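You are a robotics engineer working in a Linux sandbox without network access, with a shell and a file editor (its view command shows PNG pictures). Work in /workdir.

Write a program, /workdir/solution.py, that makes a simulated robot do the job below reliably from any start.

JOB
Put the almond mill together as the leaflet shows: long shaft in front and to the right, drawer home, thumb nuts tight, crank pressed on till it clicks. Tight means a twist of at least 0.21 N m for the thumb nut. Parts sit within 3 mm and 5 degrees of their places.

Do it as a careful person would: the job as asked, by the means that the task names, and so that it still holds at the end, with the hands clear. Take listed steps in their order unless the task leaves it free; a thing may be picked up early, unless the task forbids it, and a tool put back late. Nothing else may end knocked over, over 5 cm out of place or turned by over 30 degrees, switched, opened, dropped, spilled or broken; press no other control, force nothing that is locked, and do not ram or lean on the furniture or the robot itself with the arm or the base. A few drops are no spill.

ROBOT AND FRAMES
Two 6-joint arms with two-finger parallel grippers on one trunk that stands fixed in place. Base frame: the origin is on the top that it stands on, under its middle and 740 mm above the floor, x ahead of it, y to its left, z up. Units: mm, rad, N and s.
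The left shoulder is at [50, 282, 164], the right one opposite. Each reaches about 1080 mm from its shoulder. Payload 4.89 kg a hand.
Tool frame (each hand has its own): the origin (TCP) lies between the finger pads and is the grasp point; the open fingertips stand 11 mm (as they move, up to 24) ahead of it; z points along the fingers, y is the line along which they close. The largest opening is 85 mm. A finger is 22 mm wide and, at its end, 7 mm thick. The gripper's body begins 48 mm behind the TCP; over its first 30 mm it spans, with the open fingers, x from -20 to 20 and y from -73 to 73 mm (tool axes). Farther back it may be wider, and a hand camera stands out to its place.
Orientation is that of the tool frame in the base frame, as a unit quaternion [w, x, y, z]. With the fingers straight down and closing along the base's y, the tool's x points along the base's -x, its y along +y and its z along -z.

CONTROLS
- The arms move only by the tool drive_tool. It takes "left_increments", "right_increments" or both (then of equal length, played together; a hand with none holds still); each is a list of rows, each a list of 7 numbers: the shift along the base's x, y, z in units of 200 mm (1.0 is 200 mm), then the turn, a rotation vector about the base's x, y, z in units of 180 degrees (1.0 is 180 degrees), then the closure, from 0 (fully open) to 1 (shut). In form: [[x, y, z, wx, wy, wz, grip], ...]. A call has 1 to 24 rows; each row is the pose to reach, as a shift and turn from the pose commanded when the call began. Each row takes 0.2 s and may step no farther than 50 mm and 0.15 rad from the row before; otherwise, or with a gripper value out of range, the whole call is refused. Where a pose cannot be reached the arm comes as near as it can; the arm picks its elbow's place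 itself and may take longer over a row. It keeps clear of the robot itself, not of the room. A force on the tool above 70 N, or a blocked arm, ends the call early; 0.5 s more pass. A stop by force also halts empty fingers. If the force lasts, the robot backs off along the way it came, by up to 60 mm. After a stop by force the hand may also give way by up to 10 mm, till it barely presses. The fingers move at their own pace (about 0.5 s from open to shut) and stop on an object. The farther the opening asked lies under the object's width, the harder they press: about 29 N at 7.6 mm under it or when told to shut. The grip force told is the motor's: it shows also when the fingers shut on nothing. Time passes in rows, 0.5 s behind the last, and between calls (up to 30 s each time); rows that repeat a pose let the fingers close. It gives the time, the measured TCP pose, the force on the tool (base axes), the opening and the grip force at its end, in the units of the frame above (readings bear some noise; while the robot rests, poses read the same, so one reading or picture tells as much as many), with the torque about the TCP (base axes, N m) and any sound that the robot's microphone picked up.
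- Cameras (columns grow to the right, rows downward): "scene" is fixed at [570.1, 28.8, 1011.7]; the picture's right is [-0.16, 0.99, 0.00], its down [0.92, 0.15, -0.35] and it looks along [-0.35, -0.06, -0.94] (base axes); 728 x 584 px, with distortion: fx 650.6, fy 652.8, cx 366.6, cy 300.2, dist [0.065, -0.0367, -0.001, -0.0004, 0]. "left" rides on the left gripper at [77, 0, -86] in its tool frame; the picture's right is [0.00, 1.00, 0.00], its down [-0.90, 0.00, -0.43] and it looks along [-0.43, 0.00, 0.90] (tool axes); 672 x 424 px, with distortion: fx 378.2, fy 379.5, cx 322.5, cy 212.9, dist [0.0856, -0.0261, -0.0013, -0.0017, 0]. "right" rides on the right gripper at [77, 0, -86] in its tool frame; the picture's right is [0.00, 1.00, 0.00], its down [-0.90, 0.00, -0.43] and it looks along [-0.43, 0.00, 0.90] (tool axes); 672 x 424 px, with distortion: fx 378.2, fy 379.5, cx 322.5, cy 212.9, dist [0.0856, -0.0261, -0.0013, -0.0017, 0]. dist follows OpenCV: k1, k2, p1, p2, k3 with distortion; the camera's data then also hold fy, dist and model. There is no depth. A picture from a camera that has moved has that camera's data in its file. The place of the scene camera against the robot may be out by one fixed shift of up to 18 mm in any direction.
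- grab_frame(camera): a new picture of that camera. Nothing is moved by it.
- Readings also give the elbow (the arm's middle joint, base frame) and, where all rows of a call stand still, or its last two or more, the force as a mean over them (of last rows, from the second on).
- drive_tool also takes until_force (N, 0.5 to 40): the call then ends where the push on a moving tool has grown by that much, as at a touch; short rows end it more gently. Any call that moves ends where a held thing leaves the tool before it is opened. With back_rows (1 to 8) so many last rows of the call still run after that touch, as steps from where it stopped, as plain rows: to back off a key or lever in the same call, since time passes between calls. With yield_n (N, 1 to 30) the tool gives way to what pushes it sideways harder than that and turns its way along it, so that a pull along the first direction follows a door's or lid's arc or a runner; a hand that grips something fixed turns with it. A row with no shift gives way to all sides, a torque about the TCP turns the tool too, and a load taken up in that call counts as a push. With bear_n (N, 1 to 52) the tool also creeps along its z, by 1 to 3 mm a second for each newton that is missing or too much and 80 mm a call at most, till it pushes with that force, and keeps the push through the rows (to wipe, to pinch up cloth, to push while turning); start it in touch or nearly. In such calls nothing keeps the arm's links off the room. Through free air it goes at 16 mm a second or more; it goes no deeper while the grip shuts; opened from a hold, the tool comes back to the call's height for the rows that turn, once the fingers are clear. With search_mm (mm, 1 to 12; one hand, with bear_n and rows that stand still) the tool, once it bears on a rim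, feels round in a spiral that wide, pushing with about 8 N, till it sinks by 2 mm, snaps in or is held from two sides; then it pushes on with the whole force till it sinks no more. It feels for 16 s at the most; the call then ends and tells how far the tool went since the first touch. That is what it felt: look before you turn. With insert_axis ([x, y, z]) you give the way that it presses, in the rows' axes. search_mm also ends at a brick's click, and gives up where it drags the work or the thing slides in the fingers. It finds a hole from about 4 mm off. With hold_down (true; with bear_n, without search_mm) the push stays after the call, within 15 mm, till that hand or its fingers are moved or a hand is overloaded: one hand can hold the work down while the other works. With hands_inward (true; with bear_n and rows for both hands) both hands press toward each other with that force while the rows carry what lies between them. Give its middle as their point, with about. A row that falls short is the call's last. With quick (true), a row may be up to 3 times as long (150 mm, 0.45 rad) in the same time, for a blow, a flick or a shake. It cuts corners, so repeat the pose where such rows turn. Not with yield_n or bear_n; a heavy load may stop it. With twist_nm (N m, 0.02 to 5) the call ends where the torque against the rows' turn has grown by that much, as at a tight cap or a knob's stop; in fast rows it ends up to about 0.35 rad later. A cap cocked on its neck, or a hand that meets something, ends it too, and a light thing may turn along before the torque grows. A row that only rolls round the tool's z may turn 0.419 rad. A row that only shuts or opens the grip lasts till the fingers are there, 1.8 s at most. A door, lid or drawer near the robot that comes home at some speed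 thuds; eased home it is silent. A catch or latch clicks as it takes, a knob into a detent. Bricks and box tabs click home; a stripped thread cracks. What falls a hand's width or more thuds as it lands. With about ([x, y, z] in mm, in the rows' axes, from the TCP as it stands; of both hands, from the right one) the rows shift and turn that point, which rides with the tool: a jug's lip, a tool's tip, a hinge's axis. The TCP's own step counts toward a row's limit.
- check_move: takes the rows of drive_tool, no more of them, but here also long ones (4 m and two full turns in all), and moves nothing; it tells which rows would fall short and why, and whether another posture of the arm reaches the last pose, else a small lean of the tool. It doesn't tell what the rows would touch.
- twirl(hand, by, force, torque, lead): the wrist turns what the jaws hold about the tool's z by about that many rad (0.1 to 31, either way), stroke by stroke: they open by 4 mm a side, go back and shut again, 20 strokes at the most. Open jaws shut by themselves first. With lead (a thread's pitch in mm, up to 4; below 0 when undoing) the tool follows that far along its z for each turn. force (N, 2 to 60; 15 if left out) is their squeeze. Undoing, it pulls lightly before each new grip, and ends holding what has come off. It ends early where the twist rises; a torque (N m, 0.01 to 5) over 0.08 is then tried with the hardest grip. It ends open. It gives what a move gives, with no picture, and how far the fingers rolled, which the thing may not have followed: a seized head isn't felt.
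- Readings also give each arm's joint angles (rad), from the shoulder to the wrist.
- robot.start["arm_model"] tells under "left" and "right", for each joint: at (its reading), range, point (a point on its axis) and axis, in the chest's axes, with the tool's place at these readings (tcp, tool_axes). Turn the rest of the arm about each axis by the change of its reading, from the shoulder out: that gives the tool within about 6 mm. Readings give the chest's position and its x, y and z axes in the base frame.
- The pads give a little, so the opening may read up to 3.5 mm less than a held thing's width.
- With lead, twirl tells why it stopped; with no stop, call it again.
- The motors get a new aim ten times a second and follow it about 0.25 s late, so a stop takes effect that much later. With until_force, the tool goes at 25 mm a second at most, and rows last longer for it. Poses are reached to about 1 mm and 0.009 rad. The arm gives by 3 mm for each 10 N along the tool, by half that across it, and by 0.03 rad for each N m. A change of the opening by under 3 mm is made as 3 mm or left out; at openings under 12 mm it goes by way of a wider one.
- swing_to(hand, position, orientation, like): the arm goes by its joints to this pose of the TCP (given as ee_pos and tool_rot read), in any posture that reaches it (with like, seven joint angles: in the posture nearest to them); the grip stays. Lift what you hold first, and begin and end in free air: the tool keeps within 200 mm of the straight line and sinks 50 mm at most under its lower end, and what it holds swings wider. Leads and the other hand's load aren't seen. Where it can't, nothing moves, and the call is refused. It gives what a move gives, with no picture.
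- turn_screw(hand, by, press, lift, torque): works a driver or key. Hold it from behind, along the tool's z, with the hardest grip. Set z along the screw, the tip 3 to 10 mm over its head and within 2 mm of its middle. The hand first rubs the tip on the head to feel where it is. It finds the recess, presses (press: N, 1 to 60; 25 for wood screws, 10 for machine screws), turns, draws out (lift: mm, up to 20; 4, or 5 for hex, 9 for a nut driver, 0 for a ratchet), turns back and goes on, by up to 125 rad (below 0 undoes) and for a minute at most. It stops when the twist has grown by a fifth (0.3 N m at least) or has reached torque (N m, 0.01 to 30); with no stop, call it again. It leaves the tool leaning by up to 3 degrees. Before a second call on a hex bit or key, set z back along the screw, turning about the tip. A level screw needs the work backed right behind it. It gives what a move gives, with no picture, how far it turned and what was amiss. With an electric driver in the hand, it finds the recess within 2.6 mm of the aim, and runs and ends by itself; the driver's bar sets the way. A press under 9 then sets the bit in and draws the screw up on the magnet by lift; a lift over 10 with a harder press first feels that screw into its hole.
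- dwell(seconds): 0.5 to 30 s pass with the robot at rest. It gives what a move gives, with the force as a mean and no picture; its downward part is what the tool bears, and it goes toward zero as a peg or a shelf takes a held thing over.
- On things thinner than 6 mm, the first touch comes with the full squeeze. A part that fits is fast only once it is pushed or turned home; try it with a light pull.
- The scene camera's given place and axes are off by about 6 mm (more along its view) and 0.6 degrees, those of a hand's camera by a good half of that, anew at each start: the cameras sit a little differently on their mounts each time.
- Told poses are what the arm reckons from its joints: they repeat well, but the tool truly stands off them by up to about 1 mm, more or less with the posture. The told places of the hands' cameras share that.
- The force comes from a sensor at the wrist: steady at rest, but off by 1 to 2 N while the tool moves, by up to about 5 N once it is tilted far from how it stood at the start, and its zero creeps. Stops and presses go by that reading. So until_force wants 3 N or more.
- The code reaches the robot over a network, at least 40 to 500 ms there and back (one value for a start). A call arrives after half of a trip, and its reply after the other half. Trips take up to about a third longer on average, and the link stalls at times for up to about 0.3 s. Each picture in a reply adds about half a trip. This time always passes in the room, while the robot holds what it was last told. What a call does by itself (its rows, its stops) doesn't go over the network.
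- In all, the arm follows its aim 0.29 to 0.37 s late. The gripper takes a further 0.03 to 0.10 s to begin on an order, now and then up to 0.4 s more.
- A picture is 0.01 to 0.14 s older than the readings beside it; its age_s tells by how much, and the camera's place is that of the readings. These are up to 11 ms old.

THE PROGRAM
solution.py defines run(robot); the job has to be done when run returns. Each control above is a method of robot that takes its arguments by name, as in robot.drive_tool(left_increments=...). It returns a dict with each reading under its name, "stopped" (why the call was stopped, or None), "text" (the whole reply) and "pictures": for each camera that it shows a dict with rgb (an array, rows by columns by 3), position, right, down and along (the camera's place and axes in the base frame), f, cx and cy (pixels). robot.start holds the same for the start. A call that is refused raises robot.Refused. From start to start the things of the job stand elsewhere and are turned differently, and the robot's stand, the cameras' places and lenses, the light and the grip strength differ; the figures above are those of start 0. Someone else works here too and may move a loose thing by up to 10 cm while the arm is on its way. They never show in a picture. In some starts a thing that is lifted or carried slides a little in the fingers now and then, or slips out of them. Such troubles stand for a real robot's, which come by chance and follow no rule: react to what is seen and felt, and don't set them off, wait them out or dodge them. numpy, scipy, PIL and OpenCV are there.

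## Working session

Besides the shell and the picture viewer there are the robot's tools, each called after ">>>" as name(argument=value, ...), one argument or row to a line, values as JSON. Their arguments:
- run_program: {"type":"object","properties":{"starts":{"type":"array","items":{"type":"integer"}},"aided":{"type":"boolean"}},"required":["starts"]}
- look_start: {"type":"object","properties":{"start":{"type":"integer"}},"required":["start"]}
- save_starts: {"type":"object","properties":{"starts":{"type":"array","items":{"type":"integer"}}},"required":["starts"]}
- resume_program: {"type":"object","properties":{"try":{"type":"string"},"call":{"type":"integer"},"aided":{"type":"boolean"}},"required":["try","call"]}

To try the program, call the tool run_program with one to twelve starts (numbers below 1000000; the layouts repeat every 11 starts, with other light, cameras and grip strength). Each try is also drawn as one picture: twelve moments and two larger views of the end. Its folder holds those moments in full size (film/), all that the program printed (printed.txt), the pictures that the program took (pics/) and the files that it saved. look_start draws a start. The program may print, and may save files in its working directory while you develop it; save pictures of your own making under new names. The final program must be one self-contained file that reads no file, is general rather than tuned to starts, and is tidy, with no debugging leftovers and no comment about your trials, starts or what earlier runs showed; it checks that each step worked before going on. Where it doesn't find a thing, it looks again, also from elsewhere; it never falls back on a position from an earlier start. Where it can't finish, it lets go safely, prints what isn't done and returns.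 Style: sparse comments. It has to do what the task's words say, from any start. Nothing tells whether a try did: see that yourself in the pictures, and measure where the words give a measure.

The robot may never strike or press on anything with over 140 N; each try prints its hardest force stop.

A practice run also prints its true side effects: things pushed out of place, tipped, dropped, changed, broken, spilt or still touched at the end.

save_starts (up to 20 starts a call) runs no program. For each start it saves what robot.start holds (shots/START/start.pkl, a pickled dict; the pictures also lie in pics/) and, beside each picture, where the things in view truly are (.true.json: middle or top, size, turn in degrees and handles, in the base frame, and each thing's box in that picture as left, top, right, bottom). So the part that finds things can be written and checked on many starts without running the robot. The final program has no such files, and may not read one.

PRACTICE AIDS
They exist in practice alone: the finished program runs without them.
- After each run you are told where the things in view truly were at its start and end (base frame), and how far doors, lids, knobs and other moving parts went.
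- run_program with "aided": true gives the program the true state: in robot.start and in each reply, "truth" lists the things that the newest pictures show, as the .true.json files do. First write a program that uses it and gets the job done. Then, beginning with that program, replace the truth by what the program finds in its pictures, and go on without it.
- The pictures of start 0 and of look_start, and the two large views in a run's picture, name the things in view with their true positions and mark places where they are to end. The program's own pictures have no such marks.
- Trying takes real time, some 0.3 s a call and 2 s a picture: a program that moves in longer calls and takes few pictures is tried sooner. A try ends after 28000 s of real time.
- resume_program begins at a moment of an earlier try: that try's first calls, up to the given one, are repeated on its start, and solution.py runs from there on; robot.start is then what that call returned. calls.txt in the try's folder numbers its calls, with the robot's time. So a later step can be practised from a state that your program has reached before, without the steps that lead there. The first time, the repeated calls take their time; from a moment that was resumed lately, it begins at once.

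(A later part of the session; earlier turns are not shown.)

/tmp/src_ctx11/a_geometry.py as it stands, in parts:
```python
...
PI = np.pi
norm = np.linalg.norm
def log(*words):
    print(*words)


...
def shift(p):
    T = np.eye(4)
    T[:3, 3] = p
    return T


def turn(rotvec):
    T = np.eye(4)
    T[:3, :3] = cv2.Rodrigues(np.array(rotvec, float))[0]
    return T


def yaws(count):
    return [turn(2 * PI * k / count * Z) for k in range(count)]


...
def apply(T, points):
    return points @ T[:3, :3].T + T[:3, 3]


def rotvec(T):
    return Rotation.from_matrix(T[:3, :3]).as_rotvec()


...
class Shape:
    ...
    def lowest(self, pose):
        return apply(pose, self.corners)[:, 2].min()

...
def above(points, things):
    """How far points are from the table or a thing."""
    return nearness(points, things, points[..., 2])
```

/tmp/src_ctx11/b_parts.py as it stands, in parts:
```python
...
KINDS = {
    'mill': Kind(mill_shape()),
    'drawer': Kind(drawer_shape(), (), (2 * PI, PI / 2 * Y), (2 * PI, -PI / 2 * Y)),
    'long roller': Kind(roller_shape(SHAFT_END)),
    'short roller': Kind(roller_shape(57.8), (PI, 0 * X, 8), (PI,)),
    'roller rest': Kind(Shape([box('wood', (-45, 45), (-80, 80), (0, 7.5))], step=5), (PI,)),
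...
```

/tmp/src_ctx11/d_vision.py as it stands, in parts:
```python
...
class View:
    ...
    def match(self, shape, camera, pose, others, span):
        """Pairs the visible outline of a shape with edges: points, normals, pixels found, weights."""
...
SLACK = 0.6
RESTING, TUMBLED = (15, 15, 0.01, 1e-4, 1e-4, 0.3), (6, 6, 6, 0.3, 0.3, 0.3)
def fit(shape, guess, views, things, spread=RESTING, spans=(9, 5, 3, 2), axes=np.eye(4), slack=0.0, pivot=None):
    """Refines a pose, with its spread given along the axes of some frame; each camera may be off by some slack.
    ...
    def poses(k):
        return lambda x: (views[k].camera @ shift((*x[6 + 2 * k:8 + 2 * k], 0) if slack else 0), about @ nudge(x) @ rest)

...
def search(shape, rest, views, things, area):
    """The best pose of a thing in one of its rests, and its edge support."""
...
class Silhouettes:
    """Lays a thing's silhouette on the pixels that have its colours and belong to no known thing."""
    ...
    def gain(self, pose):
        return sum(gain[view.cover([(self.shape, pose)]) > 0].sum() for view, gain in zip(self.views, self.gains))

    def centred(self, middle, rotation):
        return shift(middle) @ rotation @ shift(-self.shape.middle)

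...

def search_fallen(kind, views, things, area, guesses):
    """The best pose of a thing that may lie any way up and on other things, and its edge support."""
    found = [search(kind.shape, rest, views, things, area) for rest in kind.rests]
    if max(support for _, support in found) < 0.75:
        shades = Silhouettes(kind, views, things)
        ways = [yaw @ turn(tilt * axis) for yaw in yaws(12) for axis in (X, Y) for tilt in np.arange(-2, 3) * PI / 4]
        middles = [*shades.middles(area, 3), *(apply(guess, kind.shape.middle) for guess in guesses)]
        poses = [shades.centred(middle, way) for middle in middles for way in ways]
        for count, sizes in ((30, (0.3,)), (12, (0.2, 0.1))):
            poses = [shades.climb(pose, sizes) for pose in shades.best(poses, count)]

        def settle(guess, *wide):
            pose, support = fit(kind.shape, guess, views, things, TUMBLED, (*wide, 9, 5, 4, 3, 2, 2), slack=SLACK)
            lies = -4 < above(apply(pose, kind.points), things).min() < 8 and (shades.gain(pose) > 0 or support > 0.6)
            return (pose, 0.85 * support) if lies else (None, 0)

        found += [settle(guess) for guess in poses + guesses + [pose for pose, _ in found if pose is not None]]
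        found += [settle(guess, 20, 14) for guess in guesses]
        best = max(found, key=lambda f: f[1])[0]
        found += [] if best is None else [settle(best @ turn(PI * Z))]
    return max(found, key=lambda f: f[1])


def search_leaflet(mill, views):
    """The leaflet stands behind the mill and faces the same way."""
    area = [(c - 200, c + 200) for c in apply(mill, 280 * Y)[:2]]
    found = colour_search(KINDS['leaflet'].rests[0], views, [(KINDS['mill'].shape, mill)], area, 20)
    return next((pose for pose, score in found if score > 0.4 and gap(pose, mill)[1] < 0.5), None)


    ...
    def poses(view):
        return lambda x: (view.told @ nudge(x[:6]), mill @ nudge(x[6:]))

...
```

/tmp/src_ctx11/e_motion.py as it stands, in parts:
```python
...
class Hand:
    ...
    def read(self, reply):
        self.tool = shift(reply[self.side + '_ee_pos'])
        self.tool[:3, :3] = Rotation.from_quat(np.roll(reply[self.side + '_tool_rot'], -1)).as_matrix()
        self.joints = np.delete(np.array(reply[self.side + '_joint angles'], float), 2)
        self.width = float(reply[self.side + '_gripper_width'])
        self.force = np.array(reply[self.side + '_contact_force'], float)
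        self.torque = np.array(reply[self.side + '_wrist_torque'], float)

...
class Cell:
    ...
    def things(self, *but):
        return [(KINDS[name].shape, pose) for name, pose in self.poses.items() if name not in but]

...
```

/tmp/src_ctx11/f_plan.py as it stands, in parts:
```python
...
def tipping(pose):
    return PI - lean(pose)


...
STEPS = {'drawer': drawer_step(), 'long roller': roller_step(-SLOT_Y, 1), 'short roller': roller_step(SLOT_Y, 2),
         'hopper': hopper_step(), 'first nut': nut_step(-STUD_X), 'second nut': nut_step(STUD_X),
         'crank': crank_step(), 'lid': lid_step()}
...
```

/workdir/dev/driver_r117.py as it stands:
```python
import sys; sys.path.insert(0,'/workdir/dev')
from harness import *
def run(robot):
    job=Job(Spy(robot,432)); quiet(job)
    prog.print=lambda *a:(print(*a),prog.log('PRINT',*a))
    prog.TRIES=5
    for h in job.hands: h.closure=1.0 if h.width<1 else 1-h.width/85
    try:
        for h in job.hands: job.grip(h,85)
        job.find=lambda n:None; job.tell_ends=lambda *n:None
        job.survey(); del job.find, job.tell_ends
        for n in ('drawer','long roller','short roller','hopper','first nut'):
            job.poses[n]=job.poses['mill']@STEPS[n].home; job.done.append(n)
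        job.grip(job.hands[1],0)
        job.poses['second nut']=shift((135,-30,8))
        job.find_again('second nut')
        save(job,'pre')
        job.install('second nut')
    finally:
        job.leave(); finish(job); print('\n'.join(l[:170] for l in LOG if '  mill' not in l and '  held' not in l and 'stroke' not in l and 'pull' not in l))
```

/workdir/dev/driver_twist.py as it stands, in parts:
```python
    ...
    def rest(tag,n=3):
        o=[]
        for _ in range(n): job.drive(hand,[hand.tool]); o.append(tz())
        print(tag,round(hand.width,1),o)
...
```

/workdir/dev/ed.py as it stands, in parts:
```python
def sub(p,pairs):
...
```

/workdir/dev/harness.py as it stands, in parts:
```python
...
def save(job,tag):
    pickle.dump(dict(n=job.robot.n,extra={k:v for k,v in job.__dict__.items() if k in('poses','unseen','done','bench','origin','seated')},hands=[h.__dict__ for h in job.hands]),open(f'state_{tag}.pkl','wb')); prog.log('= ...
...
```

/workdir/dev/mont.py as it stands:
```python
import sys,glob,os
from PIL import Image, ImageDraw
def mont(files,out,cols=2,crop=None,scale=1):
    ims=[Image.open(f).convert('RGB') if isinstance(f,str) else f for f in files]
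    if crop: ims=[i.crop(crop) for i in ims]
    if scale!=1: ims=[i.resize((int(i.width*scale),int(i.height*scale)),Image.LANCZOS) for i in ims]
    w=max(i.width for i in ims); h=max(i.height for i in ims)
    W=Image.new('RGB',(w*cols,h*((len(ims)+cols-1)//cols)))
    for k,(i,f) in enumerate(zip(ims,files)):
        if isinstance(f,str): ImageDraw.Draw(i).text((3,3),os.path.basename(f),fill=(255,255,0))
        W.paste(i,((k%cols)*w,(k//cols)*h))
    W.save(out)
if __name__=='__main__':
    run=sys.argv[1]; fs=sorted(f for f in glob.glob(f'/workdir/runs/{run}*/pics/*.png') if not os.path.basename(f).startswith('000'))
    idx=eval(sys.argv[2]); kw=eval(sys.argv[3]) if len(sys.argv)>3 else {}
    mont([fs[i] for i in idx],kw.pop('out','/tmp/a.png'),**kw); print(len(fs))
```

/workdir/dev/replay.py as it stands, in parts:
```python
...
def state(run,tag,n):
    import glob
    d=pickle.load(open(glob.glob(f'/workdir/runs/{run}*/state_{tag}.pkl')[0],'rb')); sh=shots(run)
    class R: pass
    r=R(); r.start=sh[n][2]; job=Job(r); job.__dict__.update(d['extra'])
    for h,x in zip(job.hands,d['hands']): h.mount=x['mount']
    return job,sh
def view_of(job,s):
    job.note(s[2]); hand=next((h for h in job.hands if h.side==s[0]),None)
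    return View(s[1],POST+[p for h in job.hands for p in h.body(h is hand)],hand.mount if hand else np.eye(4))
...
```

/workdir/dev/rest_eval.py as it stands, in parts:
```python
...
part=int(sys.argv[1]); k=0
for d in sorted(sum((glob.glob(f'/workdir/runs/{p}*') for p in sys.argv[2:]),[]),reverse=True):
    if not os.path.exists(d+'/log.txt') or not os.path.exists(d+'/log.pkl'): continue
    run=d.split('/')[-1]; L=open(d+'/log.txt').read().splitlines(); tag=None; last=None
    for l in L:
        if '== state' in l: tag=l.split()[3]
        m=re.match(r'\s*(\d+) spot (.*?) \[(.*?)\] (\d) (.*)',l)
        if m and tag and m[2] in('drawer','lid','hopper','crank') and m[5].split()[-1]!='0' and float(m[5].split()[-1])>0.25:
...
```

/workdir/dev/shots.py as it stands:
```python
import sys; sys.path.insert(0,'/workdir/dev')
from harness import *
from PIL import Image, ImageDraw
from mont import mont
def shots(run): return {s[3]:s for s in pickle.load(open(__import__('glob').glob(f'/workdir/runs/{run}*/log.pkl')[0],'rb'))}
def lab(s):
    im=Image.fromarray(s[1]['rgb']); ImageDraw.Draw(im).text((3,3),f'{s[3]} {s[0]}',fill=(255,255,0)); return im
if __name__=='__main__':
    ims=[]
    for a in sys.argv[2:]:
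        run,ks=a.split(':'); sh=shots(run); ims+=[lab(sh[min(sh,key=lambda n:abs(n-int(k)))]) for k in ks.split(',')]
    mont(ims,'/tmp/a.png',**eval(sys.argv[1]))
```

```bash
cd /workdir && cat > dev/t117.py <<'EOF'
import sys; sys.path.insert(0,'/workdir/dev')
from replay import *
import time
job,sh=state('065_start117','pre',466); name='second nut'; kind=KINDS[name]; things=job.things(name)
for n in (466,473,479,486,493,501,508,515):
    views=[view_of(job,sh[i]) for i in [i for i in sorted(sh) if i<=n][-3:]]
    out=[]; shades=Silhouettes(kind,views,things)
    for r,h in ((kind.rests[0],0),(kind.rests[0],8),(kind.rests[1],0),(kind.rests[1],8)):
        g=shift((126.5,-22.3,h))@r.pose
        q,t=fit(kind.shape,g,views,things,TUMBLED,(9,5,4,3,2,2),slack=SLACK)
        q2,t2=fit(kind.shape,g,views,things,slack=SLACK)
        out.append(f'{t:.2f}/{t2:.2f} {apply(q,kind.shape.middle).round()} tip{np.degrees(tipping(q)):.0f} g{shades.gain(q):.0f}')
    print(n,' | '.join(out),flush=True)
EOF
OMP_NUM_THREADS=1 timeout 300 python3 dev/t117.py
```

```text
466 0.76/0.75 [126. -23.   9.] tip3 g3217 | 0.75/0.61 [126. -23.   9.] tip3 g3209 | 0.83/0.74 [126. -23.  15.] tip178 g3233 | 0.83/0.79 [126. -23.  15.] tip178 g3237
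473 0.62/0.57 [126. -23.   9.] tip3 g6006 | 0.62/0.57 [126. -23.   9.] tip3 g5997 | 0.71/0.68 [126. -22.  15.] tip178 g6028 | 0.69/0.68 [126. -23.  15.] tip177 g5997
479 0.73/0.77 [127. -21.   7.] tip5 g3384 | 0.77/0.66 [127. -22.   9.] tip3 g3366 | 0.85/0.79 [127. -22.  14.] tip179 g3398 | 0.85/0.85 [127. -22.  14.] tip179 g3392
486 0.65/0.64 [126. -22.   9.] tip3 g6289 | 0.69/0.53 [126. -22.   9.] tip4 g6306 | 0.76/0.62 [126. -22.  15.] tip178 g6263 | 0.76/0.74 [126. -22.  15.] tip178 g6257
493 0.74/0.78 [127. -21.   8.] tip6 g3431 | 0.73/0.58 [127. -21.   8.] tip6 g3433 | 0.80/0.77 [127. -21.  14.] tip176 g3425 | 0.80/0.81 [127. -21.  14.] tip176 g3432
501 0.73/0.64 [126. -22.   9.] tip4 g6378 | 0.74/0.61 [126. -22.   9.] tip4 g6384 | 0.79/0.65 [126. -22.  16.] tip178 g6257 | 0.82/0.80 [126. -23.  16.] tip178 g6268
508 0.78/0.70 [126. -22.   9.] tip6 g3317 | 0.72/0.66 [126. -23.  10.] tip4 g3291 | 0.81/0.75 [126. -23.  15.] tip178 g3301 | 0.82/0.78 [126. -23.  16.] tip178 g3305
515 0.71/0.62 [126. -22.   9.] tip3 g6240 | 0.72/0.49 [126. -22.   9.] tip3 g6222 | 0.80/0.64 [126. -23.  16.] tip179 g6192 | 0.76/0.79 [126. -23.  16.] tip178 g6175
```

```bash
cd /workdir && python3 - <<'EOF'
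import sys; sys.path.insert(0,'dev')
from ed import sub
sub('d_vision.py',[('''    found = [search(kind.shape, rest, views, things, area) for rest in kind.rests]
    if max(support for _, support in found) < 0.75:
''','''    def height(pose):
        return above(apply(pose, kind.points), things).min()

    def lowered(pose):
        return lowered(shift(-2 * Z) @ pose) if height(pose) > 1.5 else pose

    found = [search(kind.shape, rest, views, things, area) for rest in kind.rests]
    found = [(pose, support if pose is None or height(pose) > -3 else 0.7 * support) for pose, support in found]
    if max(support for _, support in found) < 0.75:
'''),
('''            lies = -4 < above(apply(pose, kind.points), things).min() < 8 and (shades.gain(pose) > 0 or support > 0.6)
''','''            lies = -4 < height(pose) < 8 and (shades.gain(pose) > 0 or support > 0.6)
'''),
('''        found += [] if best is None else [settle(best @ turn(PI * Z))]
''','''        if best is not None:
            over = apply(best, kind.shape.middle) + 16 * Z
            perches = [[lowered(shades.centred(over, yaw @ turn(rotvec(rest.pose)))) for yaw in yaws(12)] for rest in kind.rests]
            found += [settle(guess) for guess in [best @ turn(PI * Z)] + [max(poses, key=shades.gain) for poses in perches]]
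''')])
EOF
python3 dev/build.py && cat > dev/t117.py <<'EOF'
import sys; sys.path.insert(0,'/workdir/dev')
from replay import *
import time
job,sh=state('065_start117','pre',466); name='second nut'; kind=KINDS[name]; things=job.things(name)
last=shift((135,-30,8))
for n in (466,473,479,486,493,501,508,515,522,529):
    views=[view_of(job,sh[i]) for i in [i for i in sorted(sh) if i<=n][-3:]]
    t=time.time(); q,s=search_fallen(kind,views,things,[(c-130,c+130) for c in (127,-22)],[last])
    print(n,apply(q,kind.shape.middle).round(1),f'tip{np.degrees(tipping(q)):.0f} {s:.2f} {time.time()-t:.0f}s',flush=True)
EOF
OMP_NUM_THREADS=1 timeout 400 python3 dev/t117.py; grep -n "def rotvec" -A4 src/a_geometry.py
```

```text
466 [126.2 -22.7  14.8] tip178 0.71 6s
473 [127.  -21.8  14.9] tip5 0.62 6s
479 [126.8 -21.7  14.2] tip179 0.70 5s
486 [126.3 -22.5  15.6] tip178 0.62 6s
493 [126.5 -21.2  14. ] tip176 0.69 7s
501 [126.  -22.5  16.2] tip178 0.69 6s
508 [126.1 -22.7  15.7] tip178 0.68 5s
515 [126.3 -22.7  15.9] tip178 0.68 6s
522 [126.2 -22.1   8.6] tip7 0.66 5s
529 [126.2 -22.7  15.9] tip177 0.66 6s
70:def rotvec(T):
71-    return Rotation.from_matrix(T[:3, :3]).as_rotvec()
72-
73-
74-def gap(A, B):
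```

```bash
cd /workdir && cp /tmp/src_ctx11/d_vision.py src/d_vision.py && python3 - <<'EOF'
import sys; sys.path.insert(0,'dev')
from ed import sub
sub('d_vision.py',[('''    found = [search(kind.shape, rest, views, things, area) for rest in kind.rests]
    if max(support for _, support in found) < 0.75:
''','''    def height(pose):
        return above(apply(pose, kind.points), things).min()

    def lowered(pose):
        return lowered(shift(-height(pose) * Z) @ pose) if height(pose) > 0.5 else pose

    def rated(pose, support):
        sunk = pose is not None and min(height(pose), height(shift(3 * Z) @ pose)) < -2.5
        return pose, 0.75 * support if sunk else support

    found = [rated(*search(kind.shape, rest, views, things, area)) for rest in kind.rests]
    if max(support for _, support in found) < 0.75:
'''),
('''            lies = -4 < above(apply(pose, kind.points), things).min() < 8 and (shades.gain(pose) > 0 or support > 0.6)
            return (pose, 0.85 * support) if lies else (None, 0)
''','''            lies = -4 < height(pose) < 8 and (shades.gain(pose) > 0 or support > 0.6)
            return rated(pose, 0.85 * support) if lies else (None, 0)
'''),
('''        found += [] if best is None else [settle(best @ turn(PI * Z))]
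''','''        if best is not None:
            found.append(settle(best @ turn(PI * Z)))
            over = apply(best, kind.shape.middle) + 16 * Z
            for rest in kind.rests:
                perch = max((lowered(shades.centred(over, yaw @ turn(rotvec(rest.pose)))) for yaw in yaws(12)), key=shades.gain)
                if kind.shape.lowest(perch) > 3 and shades.gain(perch) > 0:
                    found.append(rated(*fit(kind.shape, perch, views, things, slack=SLACK)))
''')])
EOF
python3 dev/build.py && OMP_NUM_THREADS=1 timeout 400 python3 dev/t117.py
```

```text
466 [126.  -22.6  16.3] tip180 0.81 5s
473 [126.4 -22.6  16.3] tip180 0.70 6s
479 [126.3 -22.4  16.3] tip180 0.83 4s
486 [126.3 -22.6  16.3] tip180 0.74 6s
493 [126.5 -22.   16.3] tip180 0.81 6s
501 [126.1 -22.4  16.3] tip180 0.78 6s
508 [126.1 -22.7  16.3] tip180 0.79 4s
515 [126.4 -22.7  16.3] tip180 0.77 5s
522 [126.2 -22.7  16.3] tip180 0.78 4s
529 [126.3 -22.7  16.3] tip180 0.73 6s
```

```bash
cd /workdir && python3 - <<'EOF'
import sys; sys.path.insert(0,'dev')
from ed import sub
sub('d_vision.py',[('''        return lowered(shift(-height(pose) * Z) @ pose) if height(pose) > 0.5 else pose
''','''        while (fall := height(pose)) > 0.5:
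            pose = shift(-fall * Z) @ pose
        return pose
''')])
EOF
python3 dev/build.py && cat > dev/spot_diff.py <<'EOF'
import sys; sys.path.insert(0,'/workdir/dev')
from replay import *
import glob,re,time,inspect
old_src=open('/tmp/src_ctx11/d_vision.py').read(); i=old_src.index('def search_fallen'); j=old_src.index('def search_leaflet')
exec(old_src[i:j].replace('search_fallen','old_fallen'),prog.__dict__)
memo={}
def cached(f,key):
    def g(*a,**k):
        q=(f.__name__,key(*a,**k))
        if q not in memo: memo[q]=f(*a,**k)
        return memo[q]
    return g
prog.fit=cached(prog.fit,lambda sh,g,v,t,*a,**k:(g.tobytes(),repr(a),repr(k)))
prog.search=cached(prog.search,lambda sh,r,*a:id(r))
prog.Silhouettes.climb=cached(prog.Silhouettes.climb,lambda s,p,*a:(p.tobytes(),repr(a)))
prog.Silhouettes.gain=cached(prog.Silhouettes.gain,lambda s,p:p.tobytes())
part=int(sys.argv[1]); k=0; same=0
for d in sorted(sum((glob.glob(f'/workdir/runs/{p}*') for p in sys.argv[2:]),[]),reverse=True):
    if not os.path.exists(d+'/log.txt') or not os.path.exists(d+'/log.pkl'): continue
    run=d.split('/')[-1]; L=open(d+'/log.txt').read().splitlines(); tag=None
    for l in L:
        if '== state' in l: tag=l.split()[3]
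        m=re.match(r'\s*(\d+) spot (.*?) \[(.*?)\] (\d) (.*)',l)
        if m and tag and int(m[4])==3:
            k+=1
            if k%2==part:
                n,name,target=int(m[1]),m[2],np.array(m[3].split(),float)
                try: job,sh=state(run,tag,n)
                except Exception as e: continue
                if name not in job.poses: continue
                views=[view_of(job,sh[i]) for i in [i for i in sorted(sh) if i<=n][-3:]]
                seat=job.poses['mill']@STEPS[name].seats[0]; kind=KINDS[name.replace('long','short')]
                g=[shift(target)@turn(rotvec(job.poses[name]))@shift(-kind.shape.middle)]+[seat]*bool(norm(seat[:3,3]-target)<162)
                memo.clear(); a=(kind,views,job.things(name),[(c-162,c+162) for c in target[:2]],g)
                (p,s),(q,t)=prog.old_fallen(*a),prog.search_fallen(*a)
                f=lambda p,s:f'{None if p is None else (apply(p,kind.shape.middle).round(),round(np.degrees(tipping(p))))} {s:.2f}'
                if abs(s-t)>1e-6 and max(s,t)>0.2: print(run,n,name,'old',f(p,s),'new',f(q,t),flush=True)
                else: same+=1
print('same',same)
EOF
for p in 0 1; do OMP_NUM_THREADS=1 timeout 1500 python3 dev/spot_diff.py $p 06 05 047 046 044 > /tmp/diff$p.txt 2>&1 & done; sleep 570; cat /tmp/diff0.txt /tmp/diff1.txt
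```

```text
065_start117 486 second nut old (array([126., -22.,   9.]), 3) 0.60 new (array([126., -23.,  16.]), 180) 0.75
065_start117 501 second nut old (array([126., -22.,   9.]), 3) 0.63 new (array([126., -22.,  16.]), 180) 0.79
065_start117 515 second nut old (array([126., -22.,   9.]), 4) 0.61 new (array([126., -23.,  16.]), 180) 0.78
065_start117 529 second nut old (array([126., -22.,   9.]), 3) 0.60 new (array([126., -23.,  16.]), 180) 0.74
056_start98 169 hopper old (array([216.,   9., 153.]), 0) 0.64 new (array([216.,   9., 153.]), 0) 0.76
056_start98 182 hopper old (array([216.,   9., 153.]), 0) 0.68 new (array([216.,   9., 153.]), 0) 0.80
056_start98 198 hopper old (array([214.,   8., 153.]), 0) 0.70 new (array([214.,   9., 153.]), 0) 0.77
047_start28 208 first nut old (array([152.,  66.,  12.]), 96) 0.55 new (array([152.,  66.,  12.]), 96) 0.41
047_start28 222 first nut old (array([204.,  97., 140.]), 33) 0.50 new (array([205.,  96., 139.]), 42) 0.56
065_start117 479 second nut old (array([127., -22.,   9.]), 4) 0.66 new (array([126., -22.,  16.]), 180) 0.84
065_start117 493 second nut old (array([127., -22.,   8.]), 4) 0.67 new (array([127., -22.,  16.]), 180) 0.82
065_start117 508 second nut old (array([126., -22.,   9.]), 5) 0.65 new (array([126., -23.,  16.]), 180) 0.80
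065_start117 522 second nut old (array([126., -22.,   9.]), 6) 0.64 new (array([126., -23.,  16.]), 180) 0.78
056_start98 162 hopper old (array([216.,   9., 155.]), 0) 0.58 new (array([216.,   9., 153.]), 0) 0.60
056_start98 175 hopper old (array([216.,   9., 154.]), 0) 0.64 new (array([216.,   9., 153.]), 0) 0.74
056_start98 189 hopper old (array([216.,   9., 154.]), 0) 0.67 new (array([215.,   9., 153.]), 0) 0.75
```

```bash
cd /workdir && grep -n "" runs/047_start28/log.txt | awk -F'[: ]+' '{print}' | grep -v "  mill\|  held\|stroke\|pull" | sed -n '/nut/,$p' | cut -c1-190 | head -70; sleep 200; cat /tmp/diff0.txt /tmp/diff1.txt | grep -v "065_\|056_start98"
```

```text
11:  25 search first nut (array([  79.27, -153.22,    0.  ]), 0) 0.63
12:  25 search second nut (array([161.89, -49.94,  -0.  ]), 0) 0.65
13:  27 ends long roller [0.01 0.66 0.02 0.  ]
14:  31 ends drawer [1.07 0.  ]
15:  31 == state survey call 31 t 75.5
16:  31 plan drawer left [ 330. -310.  330.] room 5.0 lean 0 0
17:  34 glance drawer 17.2 [-2.26 -0.1   0.81] 0.1 0.6
18:  38 glance drawer 4.1 [-1.1   0.16 -0.05] 0.3 0.61
23:  48   [48] drive_tool stopped: stopped in row 2 (left hand): it sank and bears again, or is held from two sides; the commanded pose is now the measured one
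24:  48   [48] extra {'the left tool went since the first touch': [-0.5, 2.8, -0.1]}
25:  48 seat drawer short 4.6 [-1.97  0.11  4.57] [ 0.6 -2.   0.3]
26:  50 choose left 5.0
27:  54 drawer pushed [ 0.76 -0.05  0.22] [-1.3  0.   0.1]
31:  61 check drawer [-1.23 -0.71  0.56] [-0.24 -0.94 -0.25] 0.77
32:  61 == state drawer call 61 t 142.5
33:  61 plan long roller right [330. 310. 330.] room 5.0 lean 10 10
34:  66 glance long roller 63.9 [ 0.1   0.11 -0.43] 0.3 0.63
35:  70 glance long roller 50.0 [-0.45 -0.18  0.29] 0.3 0.79
40:  79   [79] extra {'the right tool went since the first touch': [4.4, 0.6, -2.1]}
41:  79 seat long roller short 2.5 [-0.77  4.07  2.53] [ 0.5 -0.6  4.1]
45:  88 check long roller [-0.51  0.49 -0.12] [-0.   -1.08 -0.58] 0.61
46:  88 == state long_roller call 88 t 216.4
47:  88 plan short roller right [330. 310. 330.] room 5.0 lean 0 0
48:  92 glance short roller 63.6 [-2.71 -0.03  0.51] 0.0 0.8
49:  96 glance short roller 50.0 [ 0.5  -0.7   0.13] 0.1 0.76
50:  97 INJECT short roller 25 30
51: 100 PRINT Trying again: the short roller slipped out of the hand.
52: 108 spot short roller [251.24  35.94 131.55] 3 (array([248.55,  69.66,  96.18]), 88, 61.8) 0.54
53: 114 spot short roller [248.55  69.66  96.18] 3 (array([248.09,  69.12,  95.66]), 87, 61.2) 0.55
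54: 114 plan short roller left [ 330. -310.  330.] room 5.0 lean 33 10
55: 117 glance short roller 63.6 [1.42 0.24 0.15] 1.9 0.68
56: 121 glance short roller 50.8 [-0.43  0.35 -0.54] 0.7 0.6
61: 131   [131] drive_tool stopped: stopped in row 2 (left hand): it sank and bears again, or is held from two sides; the commanded pose is now the measured one
62: 131   [131] extra {'the left tool went since the first touch': [2.8, 0.1, -1.4]}
63: 131 seat short roller short 1.7 [ 0.34  1.97 -1.54] [ 0.1 -0.3 -2.8]
67: 138 check short roller [0.84 1.83 2.44] [-0.    0.06  0.06] 0.69
69: 141 check short roller [1.07 0.94 1.34] [-0.    0.03  0.06] 0.64
70: 141 == state short_roller call 141 t 355.0
71: 141 plan hopper left [ 330. -310.  330.] room 5.0 lean 0 0
72: 145 glance hopper 70.4 [1.23 1.63 0.76] 0.0 0.68
73: 149 glance hopper 55.9 [ 1.24 -1.16  0.22] 0.0 0.65
82: 162 seat hopper short 1.9 [ 0.12 -0.01  1.88] [ 0.4 -0.1 -2.3]
86: 169 check hopper [0.16 0.07 1.6 ] [-0.07 -0.48  0.19] 0.62
87: 169 == state hopper call 169 t 407.7
88: 169 plan first nut right [330. 310. 330.] room 5.0 lean 0 0
89: 173 glance first nut 41.1 [-0.32  2.78  0.61] 0.0 0.68
90: 177 glance first nut 27.2 [-0.53  0.34  0.11] 0.0 0.8
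91: 178 INJECT first nut 39 44
92: 182 PRINT Trying again: the first nut slipped out of the hand.
93: 191 spot first nut [207.7  109.06 182.12] 3 (array([201.08,  96.08, 140.01]), 79, 126.7) 0.47
94: 197 spot first nut [201.08  96.08 140.01] 3 (array([116.34, -32.55,  13.6 ]), 90, 0.0) 0.52
95: 197 plan first nut right [330. 310. 330.] room 5.0 lean 15 ('spot', array([  56.7 , -135.06]), 90)
96: 202 glance first nut 42.0 [2.85 4.64 0.02] 17.8 0.12
97: 202 PRINT Trying again: the first nut is not where it was.
98: 208 spot first nut [116.34 -32.55  13.6 ] 3 None 0
99: 215 spot first nut [  60. -110.   20.] 3 None 0
100: 222 spot first nut [214.84  59.19 139.98] 3 (array([206.55,  96.04, 140.05]), 46, 129.0) 0.5
101: 228 spot first nut [206.55  96.04 140.05] 3 (array([205.82,  95.55, 140.05]), 48, 128.7) 0.46
102: 228 PRINT Trying again: no hand has room to take the first nut.
103: 235 spot first nut [205.82  95.55 140.05] 3 (array([206.78, 100.44, 139.81]), 51, 128.1) 0.48
104: 241 spot first nut [206.78 100.44 139.81] 3 (array([206.7 ,  99.54, 139.92]), 49, 128.4) 0.46
105: 241 PRINT Trying again: no hand has room to take the first nut.
106: 248 spot first nut [206.7   99.54 139.92] 3 (array([207.27, 100.81, 145.47]), 94, 131.3) 0.47
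107: 254 spot first nut [207.27 100.81 145.47] 3 (array([205.49,  94.77, 139.05]), 38, 128.4) 0.51
108: 254 PRINT Trying again: no hand has room to take the first nut.
109: 261 spot first nut [205.49  94.77 139.05] 3 (array([204.74,  95.02, 138.86]), 5, 129.9) 0.62
110: 267 spot first nut [204.74  95.02 138.86] 3 (array([204.07,  95.35, 139.31]), 4, 130.6) 0.56
111: 267 PRINT Trying again: no hand has room to take the first nut.
112: 274 spot first nut [204.07  95.35 139.31] 3 (array([204.77,  96.84, 139.97]), 4, 131.2) 0.49
113: 280 spot first nut [204.77  96.84 139.97] 3 (array([204.01,  95.2 , 139.13]), 3, 130.5) 0.54
047_start28 208 first nut old (array([152.,  66.,  12.]), 96) 0.55 new (array([152.,  66.,  12.]), 96) 0.41
047_start28 222 first nut old (array([204.,  97., 140.]), 33) 0.50 new (array([205.,  96., 139.]), 42) 0.56
047_start28 274 first nut old (array([208., 101., 145.]), 92) 0.49 new (array([204.,  96., 136.]), 180) 0.54
047_start28 287 first nut old (array([204.,  95., 139.]), 9) 0.56 new (array([203.,  88., 141.]), 90) 0.66
047_start23 102 drawer old (array([139.,  15.,  41.]), 90) 0.64 new (array([158.,  12.,  51.]), 90) 0.61
```

```bash
cd /workdir && grep -v "  mill\|  held\|stroke\|pull" runs/047_start23/log.txt | sed -n '14,60p' | cut -c1-170; cat runs/047_start28/printed.txt | tail -3 | cut -c1-300; python3 - <<'EOF'
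import sys; sys.path.insert(0,'/workdir/dev')
from shots import *
ims=[]
for run,n in (('047_start28',208),('047_start28',287),('047_start23',102)):
    sh=shots(run); ims+=[lab(sh[i]) for i in [i for i in sorted(sh) if i<=n][-3:]]
W=Image.new('RGB',(560*3,353*3))
for k,im in enumerate(ims): W.paste(im.resize((560,353)),(560*(k%3),353*(k//3)))
W.save('/tmp/a.png')
EOF
```

```text
  30 ends drawer [0.98 0.  ]
  30 == state survey call 30 t 81.8
  30 plan drawer left [ 330. -310.  330.] room 5.0 lean 0 0
  33 glance drawer 16.7 [-0.26  0.    0.32] 0.1 0.69
  37 glance drawer 4.0 [0.46 0.28 0.1 ] 0.2 0.63
  39   [39] drive_tool stopped: stopped in row 12 (left hand): the held thing left the tool; the commanded pose is now the measured one
  39 PRINT Trying again: the drawer slipped out of the hand.
  46 spot drawer [184.81   9.77  29.47] 3 (array([139.26,  16.05,  51.35]), 90, 10.5) 0.65
  53 spot drawer [139.26  16.05  51.35] 3 (array([139.31,  16.27,  48.92]), 91, 7.5) 0.64
  55 ends drawer [1.46 0.  ]
  55 PRINT Trying again: no hand has room to take the drawer.
  62 spot drawer [138.7   15.29  48.47] 3 (array([157.98,  11.16,  49.37]), 90, 8.4) 0.6
  68 spot drawer [157.98  11.16  49.37] 3 (array([139.02,  15.61,  50.19]), 90, 9.0) 0.6
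  70 ends drawer [0. 0.]
  72 ends drawer [1.43 0.  ]
  72 PRINT Trying again: no hand has room to take the drawer.
  79 spot drawer [138.2   15.88  51.43] 3 (array([138.54,  15.63,  49.02]), 90, 7.9) 0.62
  85 spot drawer [138.54  15.63  49.02] 3 (array([139.2 ,  16.03,  49.05]), 89, 7.5) 0.59
  88 ends drawer [0.56 0.  ]
  88 PRINT Trying again: no hand has room to take the drawer.
  96 spot drawer [139.21  14.22  49.29] 3 (array([139.06,  16.26,  48.61]), 90, 7.7) 0.71
 102 spot drawer [139.06  16.26  48.61] 3 (array([139.2 ,  16.15,  50.52]), 90, 9.3) 0.64
 104 ends drawer [0.6 0. ]
 104 PRINT Trying again: no hand has room to take the drawer.
 111 spot drawer [140.68  15.76  50.76] 3 (array([138.92,  16.25,  48.72]), 90, 7.4) 0.65
 118 spot drawer [138.92  16.25  48.72] 3 (array([158.58,  11.08,  49.73]), 89, 8.5) 0.61
 122 ends drawer [0.   0.59]
 122 PRINT Trying again: no hand has room to take the drawer.
 130 spot drawer [138.97  14.37  49.22] 3 (array([139.16,  16.14,  48.57]), 90, 7.6) 0.71
 136 spot drawer [139.16  16.14  48.57] 3 (array([138.68,  16.03,  49.86]), 90, 9.0) 0.64
 138 ends drawer [1.32 0.  ]
 138 PRINT Trying again: no hand has room to take the drawer.
 145 spot drawer [138.77  16.24  50.35] 3 (array([138.72,  16.12,  49.01]), 90, 8.0) 0.59
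 152 spot drawer [138.72  16.12  49.01] 3 (array([138.5 ,  16.  ,  49.28]), 90, 8.4) 0.58
 154 ends drawer [0.44 0.  ]
 154 PRINT Trying again: no hand has room to take the drawer.
 160 spot drawer [139.13  16.61  49.85] 3 (array([138.52,  15.57,  50.77]), 89, 9.5) 0.62
 167 spot drawer [138.52  15.57  50.77] 3 (array([158.52,  11.04,  48.8 ]), 90, 7.9) 0.63
 169 ends drawer [0.   1.43]
 169 PRINT Trying again: no hand has room to take the drawer.
 176 spot drawer [140.17  15.16  49.49] 3 (array([138.83,  16.19,  50.21]), 90, 9.2) 0.61
 183 spot drawer [138.83  16.19  50.21] 3 (array([137.69,  16.29,  49.54]), 90, 8.6) 0.66
 185 ends drawer [1.4 0. ]
 185 PRINT Trying again: no hand has room to take the drawer.
 192 spot drawer [140.01  15.26  50.17] 3 (array([138.74,  16.15,  49.98]), 90, 9.1) 0.66
 199 spot drawer [138.74  16.15  49.98] 3 (array([138.64,  16.59,  51.43]), 90, 10.3) 0.62
 201 ends drawer [1.38 0.  ]
Trying again: no hand has room to take the first nut.
Stopped: the first nut could not be put in.
Not done: first nut, second nut, crank, lid.
```

View /tmp/a.png

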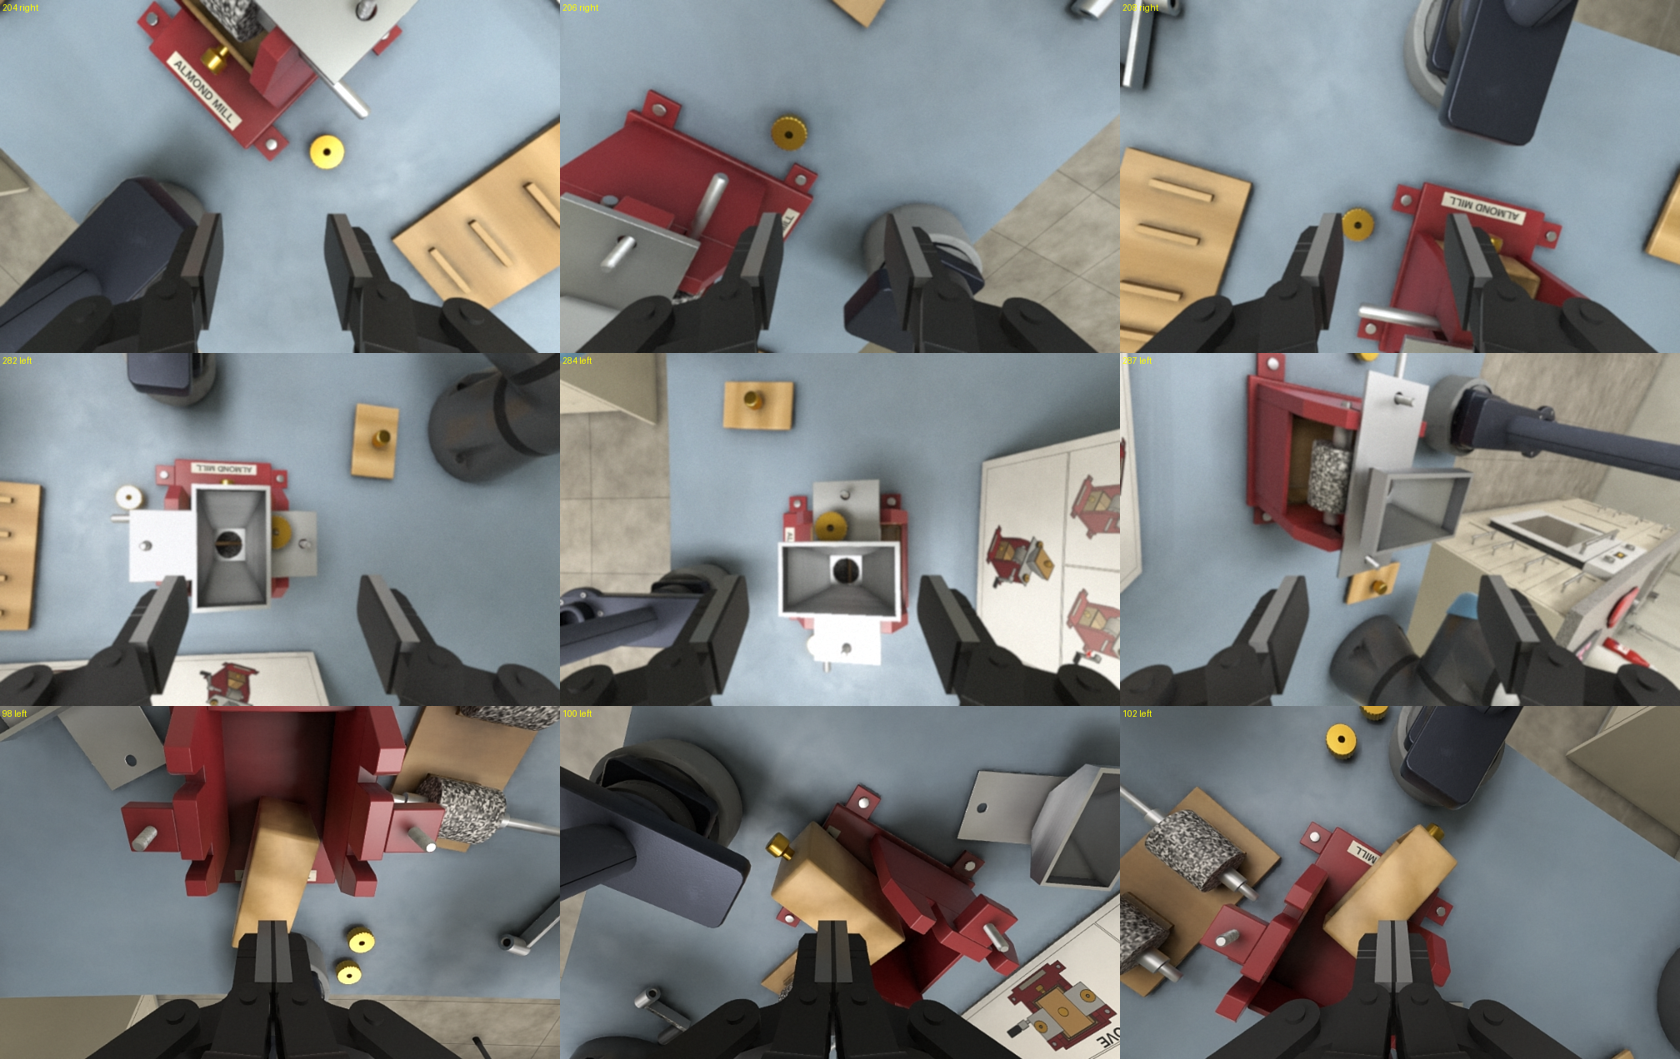

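```bash
cd /workdir && cat /tmp/diff0.txt /tmp/diff1.txt | grep -v "065_\|056_start98"; pkill -f spot_diff; python3 - <<'EOF'
import sys; sys.path.insert(0,'dev')
from ed import sub
sub('d_vision.py',[('''        while (fall := height(pose)) > 0.5:
''','''        pose = max((shift(rise * Z) @ pose for rise in range(16, -1, -4)), key=lambda raised: height(raised) > 0)
        while (fall := height(pose)) > 0.5:
'''),('''            over = apply(best, kind.shape.middle) + 16 * Z
''','''            middle = apply(best, kind.shape.middle)
'''),('shades.centred(over, yaw','shades.centred(middle, yaw')])
EOF
python3 dev/build.py; (OMP_NUM_THREADS=1 timeout 500 python3 dev/spot_diff.py 0 047_start28 047_start23 > /tmp/diff0.txt 2>&1 &  OMP_NUM_THREADS=1 timeout 500 python3 dev/spot_diff.py 1 047_start28 047_start23 > /tmp/diff1.txt 2>&1; wait); cat /tmp/diff0.txt /tmp/diff1.txt | sort
```

```text
047_start28 208 first nut old (array([152.,  66.,  12.]), 96) 0.55 new (array([152.,  66.,  12.]), 96) 0.41
047_start28 222 first nut old (array([204.,  97., 140.]), 33) 0.50 new (array([205.,  96., 139.]), 42) 0.56
047_start28 274 first nut old (array([208., 101., 145.]), 92) 0.49 new (array([204.,  96., 136.]), 180) 0.54
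047_start28 287 first nut old (array([204.,  95., 139.]), 9) 0.56 new (array([203.,  88., 141.]), 90) 0.66
047_start23 102 drawer old (array([139.,  15.,  41.]), 90) 0.64 new (array([158.,  12.,  51.]), 90) 0.61
047_start23 102 drawer old (array([139.,  15.,  41.]), 90) 0.64 new (array([158.,  12.,  51.]), 90) 0.61
047_start28 191 first nut old (array([206.,  98., 141.]), 3) 0.59 new (array([204.,  96., 136.]), 0) 0.70
047_start28 197 first nut old (array([205.,  97., 139.]), 3) 0.62 new (array([204.,  97., 136.]), 0) 0.69
047_start28 208 first nut old (array([152.,  66.,  12.]), 96) 0.55 new (array([152.,  66.,  12.]), 96) 0.41
047_start28 222 first nut old (array([204.,  97., 140.]), 33) 0.50 new (array([204.,  97., 136.]), 0) 0.66
047_start28 235 first nut old (array([205.,  98., 140.]), 2) 0.53 new (array([204.,  97., 136.]), 0) 0.60
047_start28 241 first nut old (array([206.,  97., 141.]), 3) 0.58 new (array([204.,  96., 136.]), 0) 0.63
047_start28 248 first nut old (array([205.,  97., 140.]), 4) 0.54 new (array([203.,  96., 136.]), 0) 0.59
047_start28 254 first nut old (array([204.,  95., 139.]), 4) 0.56 new (array([205.,  96., 139.]), 0) 0.60
047_start28 267 first nut old (array([204.,  95., 139.]), 4) 0.57 new (array([205.,  96., 139.]), 0) 0.61
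047_start28 274 first nut old (array([208., 101., 145.]), 92) 0.49 new (array([204.,  96., 136.]), 180) 0.54
047_start28 287 first nut old (array([204.,  95., 139.]), 9) 0.56 new (array([205.,  94., 138.]), 42) 0.58
047_start28 293 first nut old (array([204.,  95., 139.]), 4) 0.56 new (array([205.,  96., 139.]), 0) 0.63
047_start28 300 first nut old (array([205.,  97., 140.]), 4) 0.54 new (array([203.,  96., 136.]), 0) 0.61
047_start28 313 first nut old (array([203.,  95., 138.]), 10) 0.52 new (array([204.,  95., 138.]), 0) 0.58
047_start28 326 first nut old (array([205.,  97., 140.]), 4) 0.52 new (array([204.,  96., 136.]), 180) 0.53
047_start28 332 first nut old (array([204.,  95., 139.]), 3) 0.59 new (array([205.,  96., 139.]), 0) 0.62
047_start28 339 first nut old (array([204.,  96., 139.]), 12) 0.55 new (array([205.,  95., 139.]), 0) 0.60
same 13
same 17
```

```bash
cd /workdir && sed -i 's/prog.TRIES=5/prog.TRIES=8/' dev/driver_r117.py && sed -i "s/        job.install('second nut')/        for n in ('second nut','crank','lid'): job.install(n)/" dev/driver_r117.py && cp dev/driver_r117.py solution.py && (OMP_NUM_THREADS=1 nohup nice -n 19 sh -c 'timeout 1200 python3 dev/spot_diff.py 0 060 061 062 063 05 046 044 > /tmp/diff0.txt 2>&1; timeout 1200 python3 dev/spot_diff.py 1 060 061 062 063 05 046 044 > /tmp/diff1.txt 2>&1' >/dev/null 2>&1 &) ; echo ok
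```

```text
ok
```

>>> resume_program(
  try="064_start117",
  call=432,
)

```text
start 117: the program crashed; ended at 1705 s after 200 calls; force stops 0; side effects: none; picture: runs/066_start117/film.png
truly, at the start (base frame, mm): flour drawer middle [61.0, 141.0, 21.0], turned -58.0 degrees; short shaft roller middle [311.0, -146.0, 30.0], turned -10.0 degrees; long shaft roller middle [224.0, -153.0, 30.0], turned 5.0 degrees; mill hopper middle [281.0, 166.0, 28.0], turned -63.0 degrees; hopper lid middle [44.0, 260.0, 17.0], turned 97.0 degrees; thumb nut middle [52.0, -66.0, 9.0], turned 72.0 degrees; thumb nut middle [116.0, -118.0, 9.0], turned 142.0 degrees; mill crank middle [125.0, -297.0, 9.0], turned 13.0 degrees; leaflet middle [498.0, -49.0, 133.0], turned -85.0 degrees; roller rest middle [270.0, -138.0, 7.0], turned -101.0 degrees
truly, at the end (base frame, mm): flour drawer middle [204.0, 11.0, 29.0], turned -91.0 degrees; short shaft roller middle [237.0, 10.0, 98.0], turned 0.0 degrees; long shaft roller middle [193.0, -13.0, 98.0], turned 1.0 degrees; mill hopper middle [215.0, 9.0, 153.0], turned 90.0 degrees; hopper lid middle [44.0, 260.0, 17.0], turned 97.0 degrees; thumb nut middle [71.0, -142.0, 11.0], turned -19.0 degrees; thumb nut middle [215.0, 78.0, 137.0], turned 110.0 degrees; mill crank middle [126.0, -301.0, 9.0], turned 11.0 degrees; roller rest middle [270.0, -138.0, 7.0], turned -101.0 degrees; leaflet middle [498.0, -49.0, 133.0], turned -85.0 degrees; gun barrel middle [280.0, -580.0, 45.0], turned -90.0 degrees; round nozzle middle [175.0, -524.0, 22.0], turned -90.0 degrees; nozzle block middle [175.0, -560.0, 11.0], turned -90.0 degrees; star nozzle middle [175.0, -596.0, 22.0], turned -90.0 degrees
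m 5.0 lean 0 ('spot', array([  50., -135.]), 180)
 543 glance second nut 42.1 [ 0.3  -0.71  1.36] 0.0 0.77
 547 glance second nut 28.1 [-0.13 -0.25  0.06] 0.0 0.65
 558 spot second nut [  50.  -135.     8.3] 3 (array([  49.9 , -135.73,    8.3 ]), 180, -0.0) 0.83
 558 plan second nut right [330. 310. 330.] room 2.8 lean 45 ('spot', array([  27.99, -192.86]), 85)
 560 glance second nut 42.1 [-0.14 -0.14 -0.37] 0.0 0.81
 564 glance second nut 28.1 [ 0.76 -0.9   0.26] 0.0 0.76
 575 spot second nut [  20.   -195.     13.26] 3 (array([  19.06, -195.39,   13.6 ]), 90, -0.0) 0.9
 575 plan second nut right [330. 310. 330.] room 5.0 lean 21 75
 578 glance second nut 42.1 [-0.87 -0.54  0.1 ] 0.8 0.82
 582 glance second nut 27.3 [ 0.24  0.76 -0.  ] 2.5 0.74
 584   [584] drive_tool stopped: stopped in row 18 (right hand): the held thing left the tool; the commanded pose is now the measured one
 584   [584] extra {'heard': 'thud'}
 584 PRINT Trying again: the second nut slipped out of the hand.
 591 spot second nut [ 88.8  -71.73  21.9 ] 3 None 0
 597 spot second nut [  60. -110.   20.] 3 (array([ 143.61, -261.59,    8.3 ]), 180, -0.0) 0.66
 603 spot second nut [ 143.61 -261.59    8.3 ] 3 (array([ 143.13, -261.28,    8.3 ]), 180, -0.0) 0.75
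 603 plan second nut right [330. 310. 330.] room 2.8 lean 45 ('spot', array([  87.99, -182.14]), 85)
 606 glance second nut 41.6 [ 0.47 -0.83  0.04] 0.0 0.74
 610 glance second nut 27.3 [-0.66  0.17 -0.26] 0.0 0.66
 622 spot second nut [  80.   -180.     13.26] 3 (array([  79.49, -179.6 ,   13.6 ]), 90, -0.0) 0.91
 622 plan second nut right [330. 310. 330.] room 5.0 lean 30 60
 625 glance second nut 41.1 [ 0.81 -0.12  0.29] 0.5 0.55
 629 glance second nut 26.8 [0.12 0.21 0.01] 0.5 0.66
 631   [631] drive_tool stopped: stopped in row 12 (right hand): the held thing left the tool; the commanded pose is now the measured one
 631 PRINT Trying again: the second nut slipped out of the hand.
Traceback (most recent call last):
  File "solution.py", line 18, in run
    for n in ('second nut','crank','lid'): job.install(n)
                                           ~~~~~~~~~~~^^^
  File "/workdir/dev/prog.py", line 1968, in install
    raise Failed(f'the {name} could not be put in')
prog.Failed: the second nut could not be put in
```

```bash
cd /workdir && cp dev/solution_safe.py solution.py; cat /tmp/diff0.txt /tmp/diff1.txt | grep -v 047_
```

```text
056_start98 169 hopper old (array([216.,   9., 153.]), 0) 0.64 new (array([216.,   9., 153.]), 0) 0.76
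056_start98 182 hopper old (array([216.,   9., 153.]), 0) 0.68 new (array([216.,   9., 153.]), 0) 0.80
056_start98 198 hopper old (array([214.,   8., 153.]), 0) 0.70 new (array([214.,   9., 153.]), 0) 0.77
same 98
056_start98 162 hopper old (array([216.,   9., 155.]), 0) 0.58 new (array([216.,   9., 153.]), 0) 0.60
056_start98 175 hopper old (array([216.,   9., 154.]), 0) 0.64 new (array([216.,   9., 153.]), 0) 0.74
056_start98 189 hopper old (array([216.,   9., 154.]), 0) 0.67 new (array([215.,   9., 153.]), 0) 0.75
```

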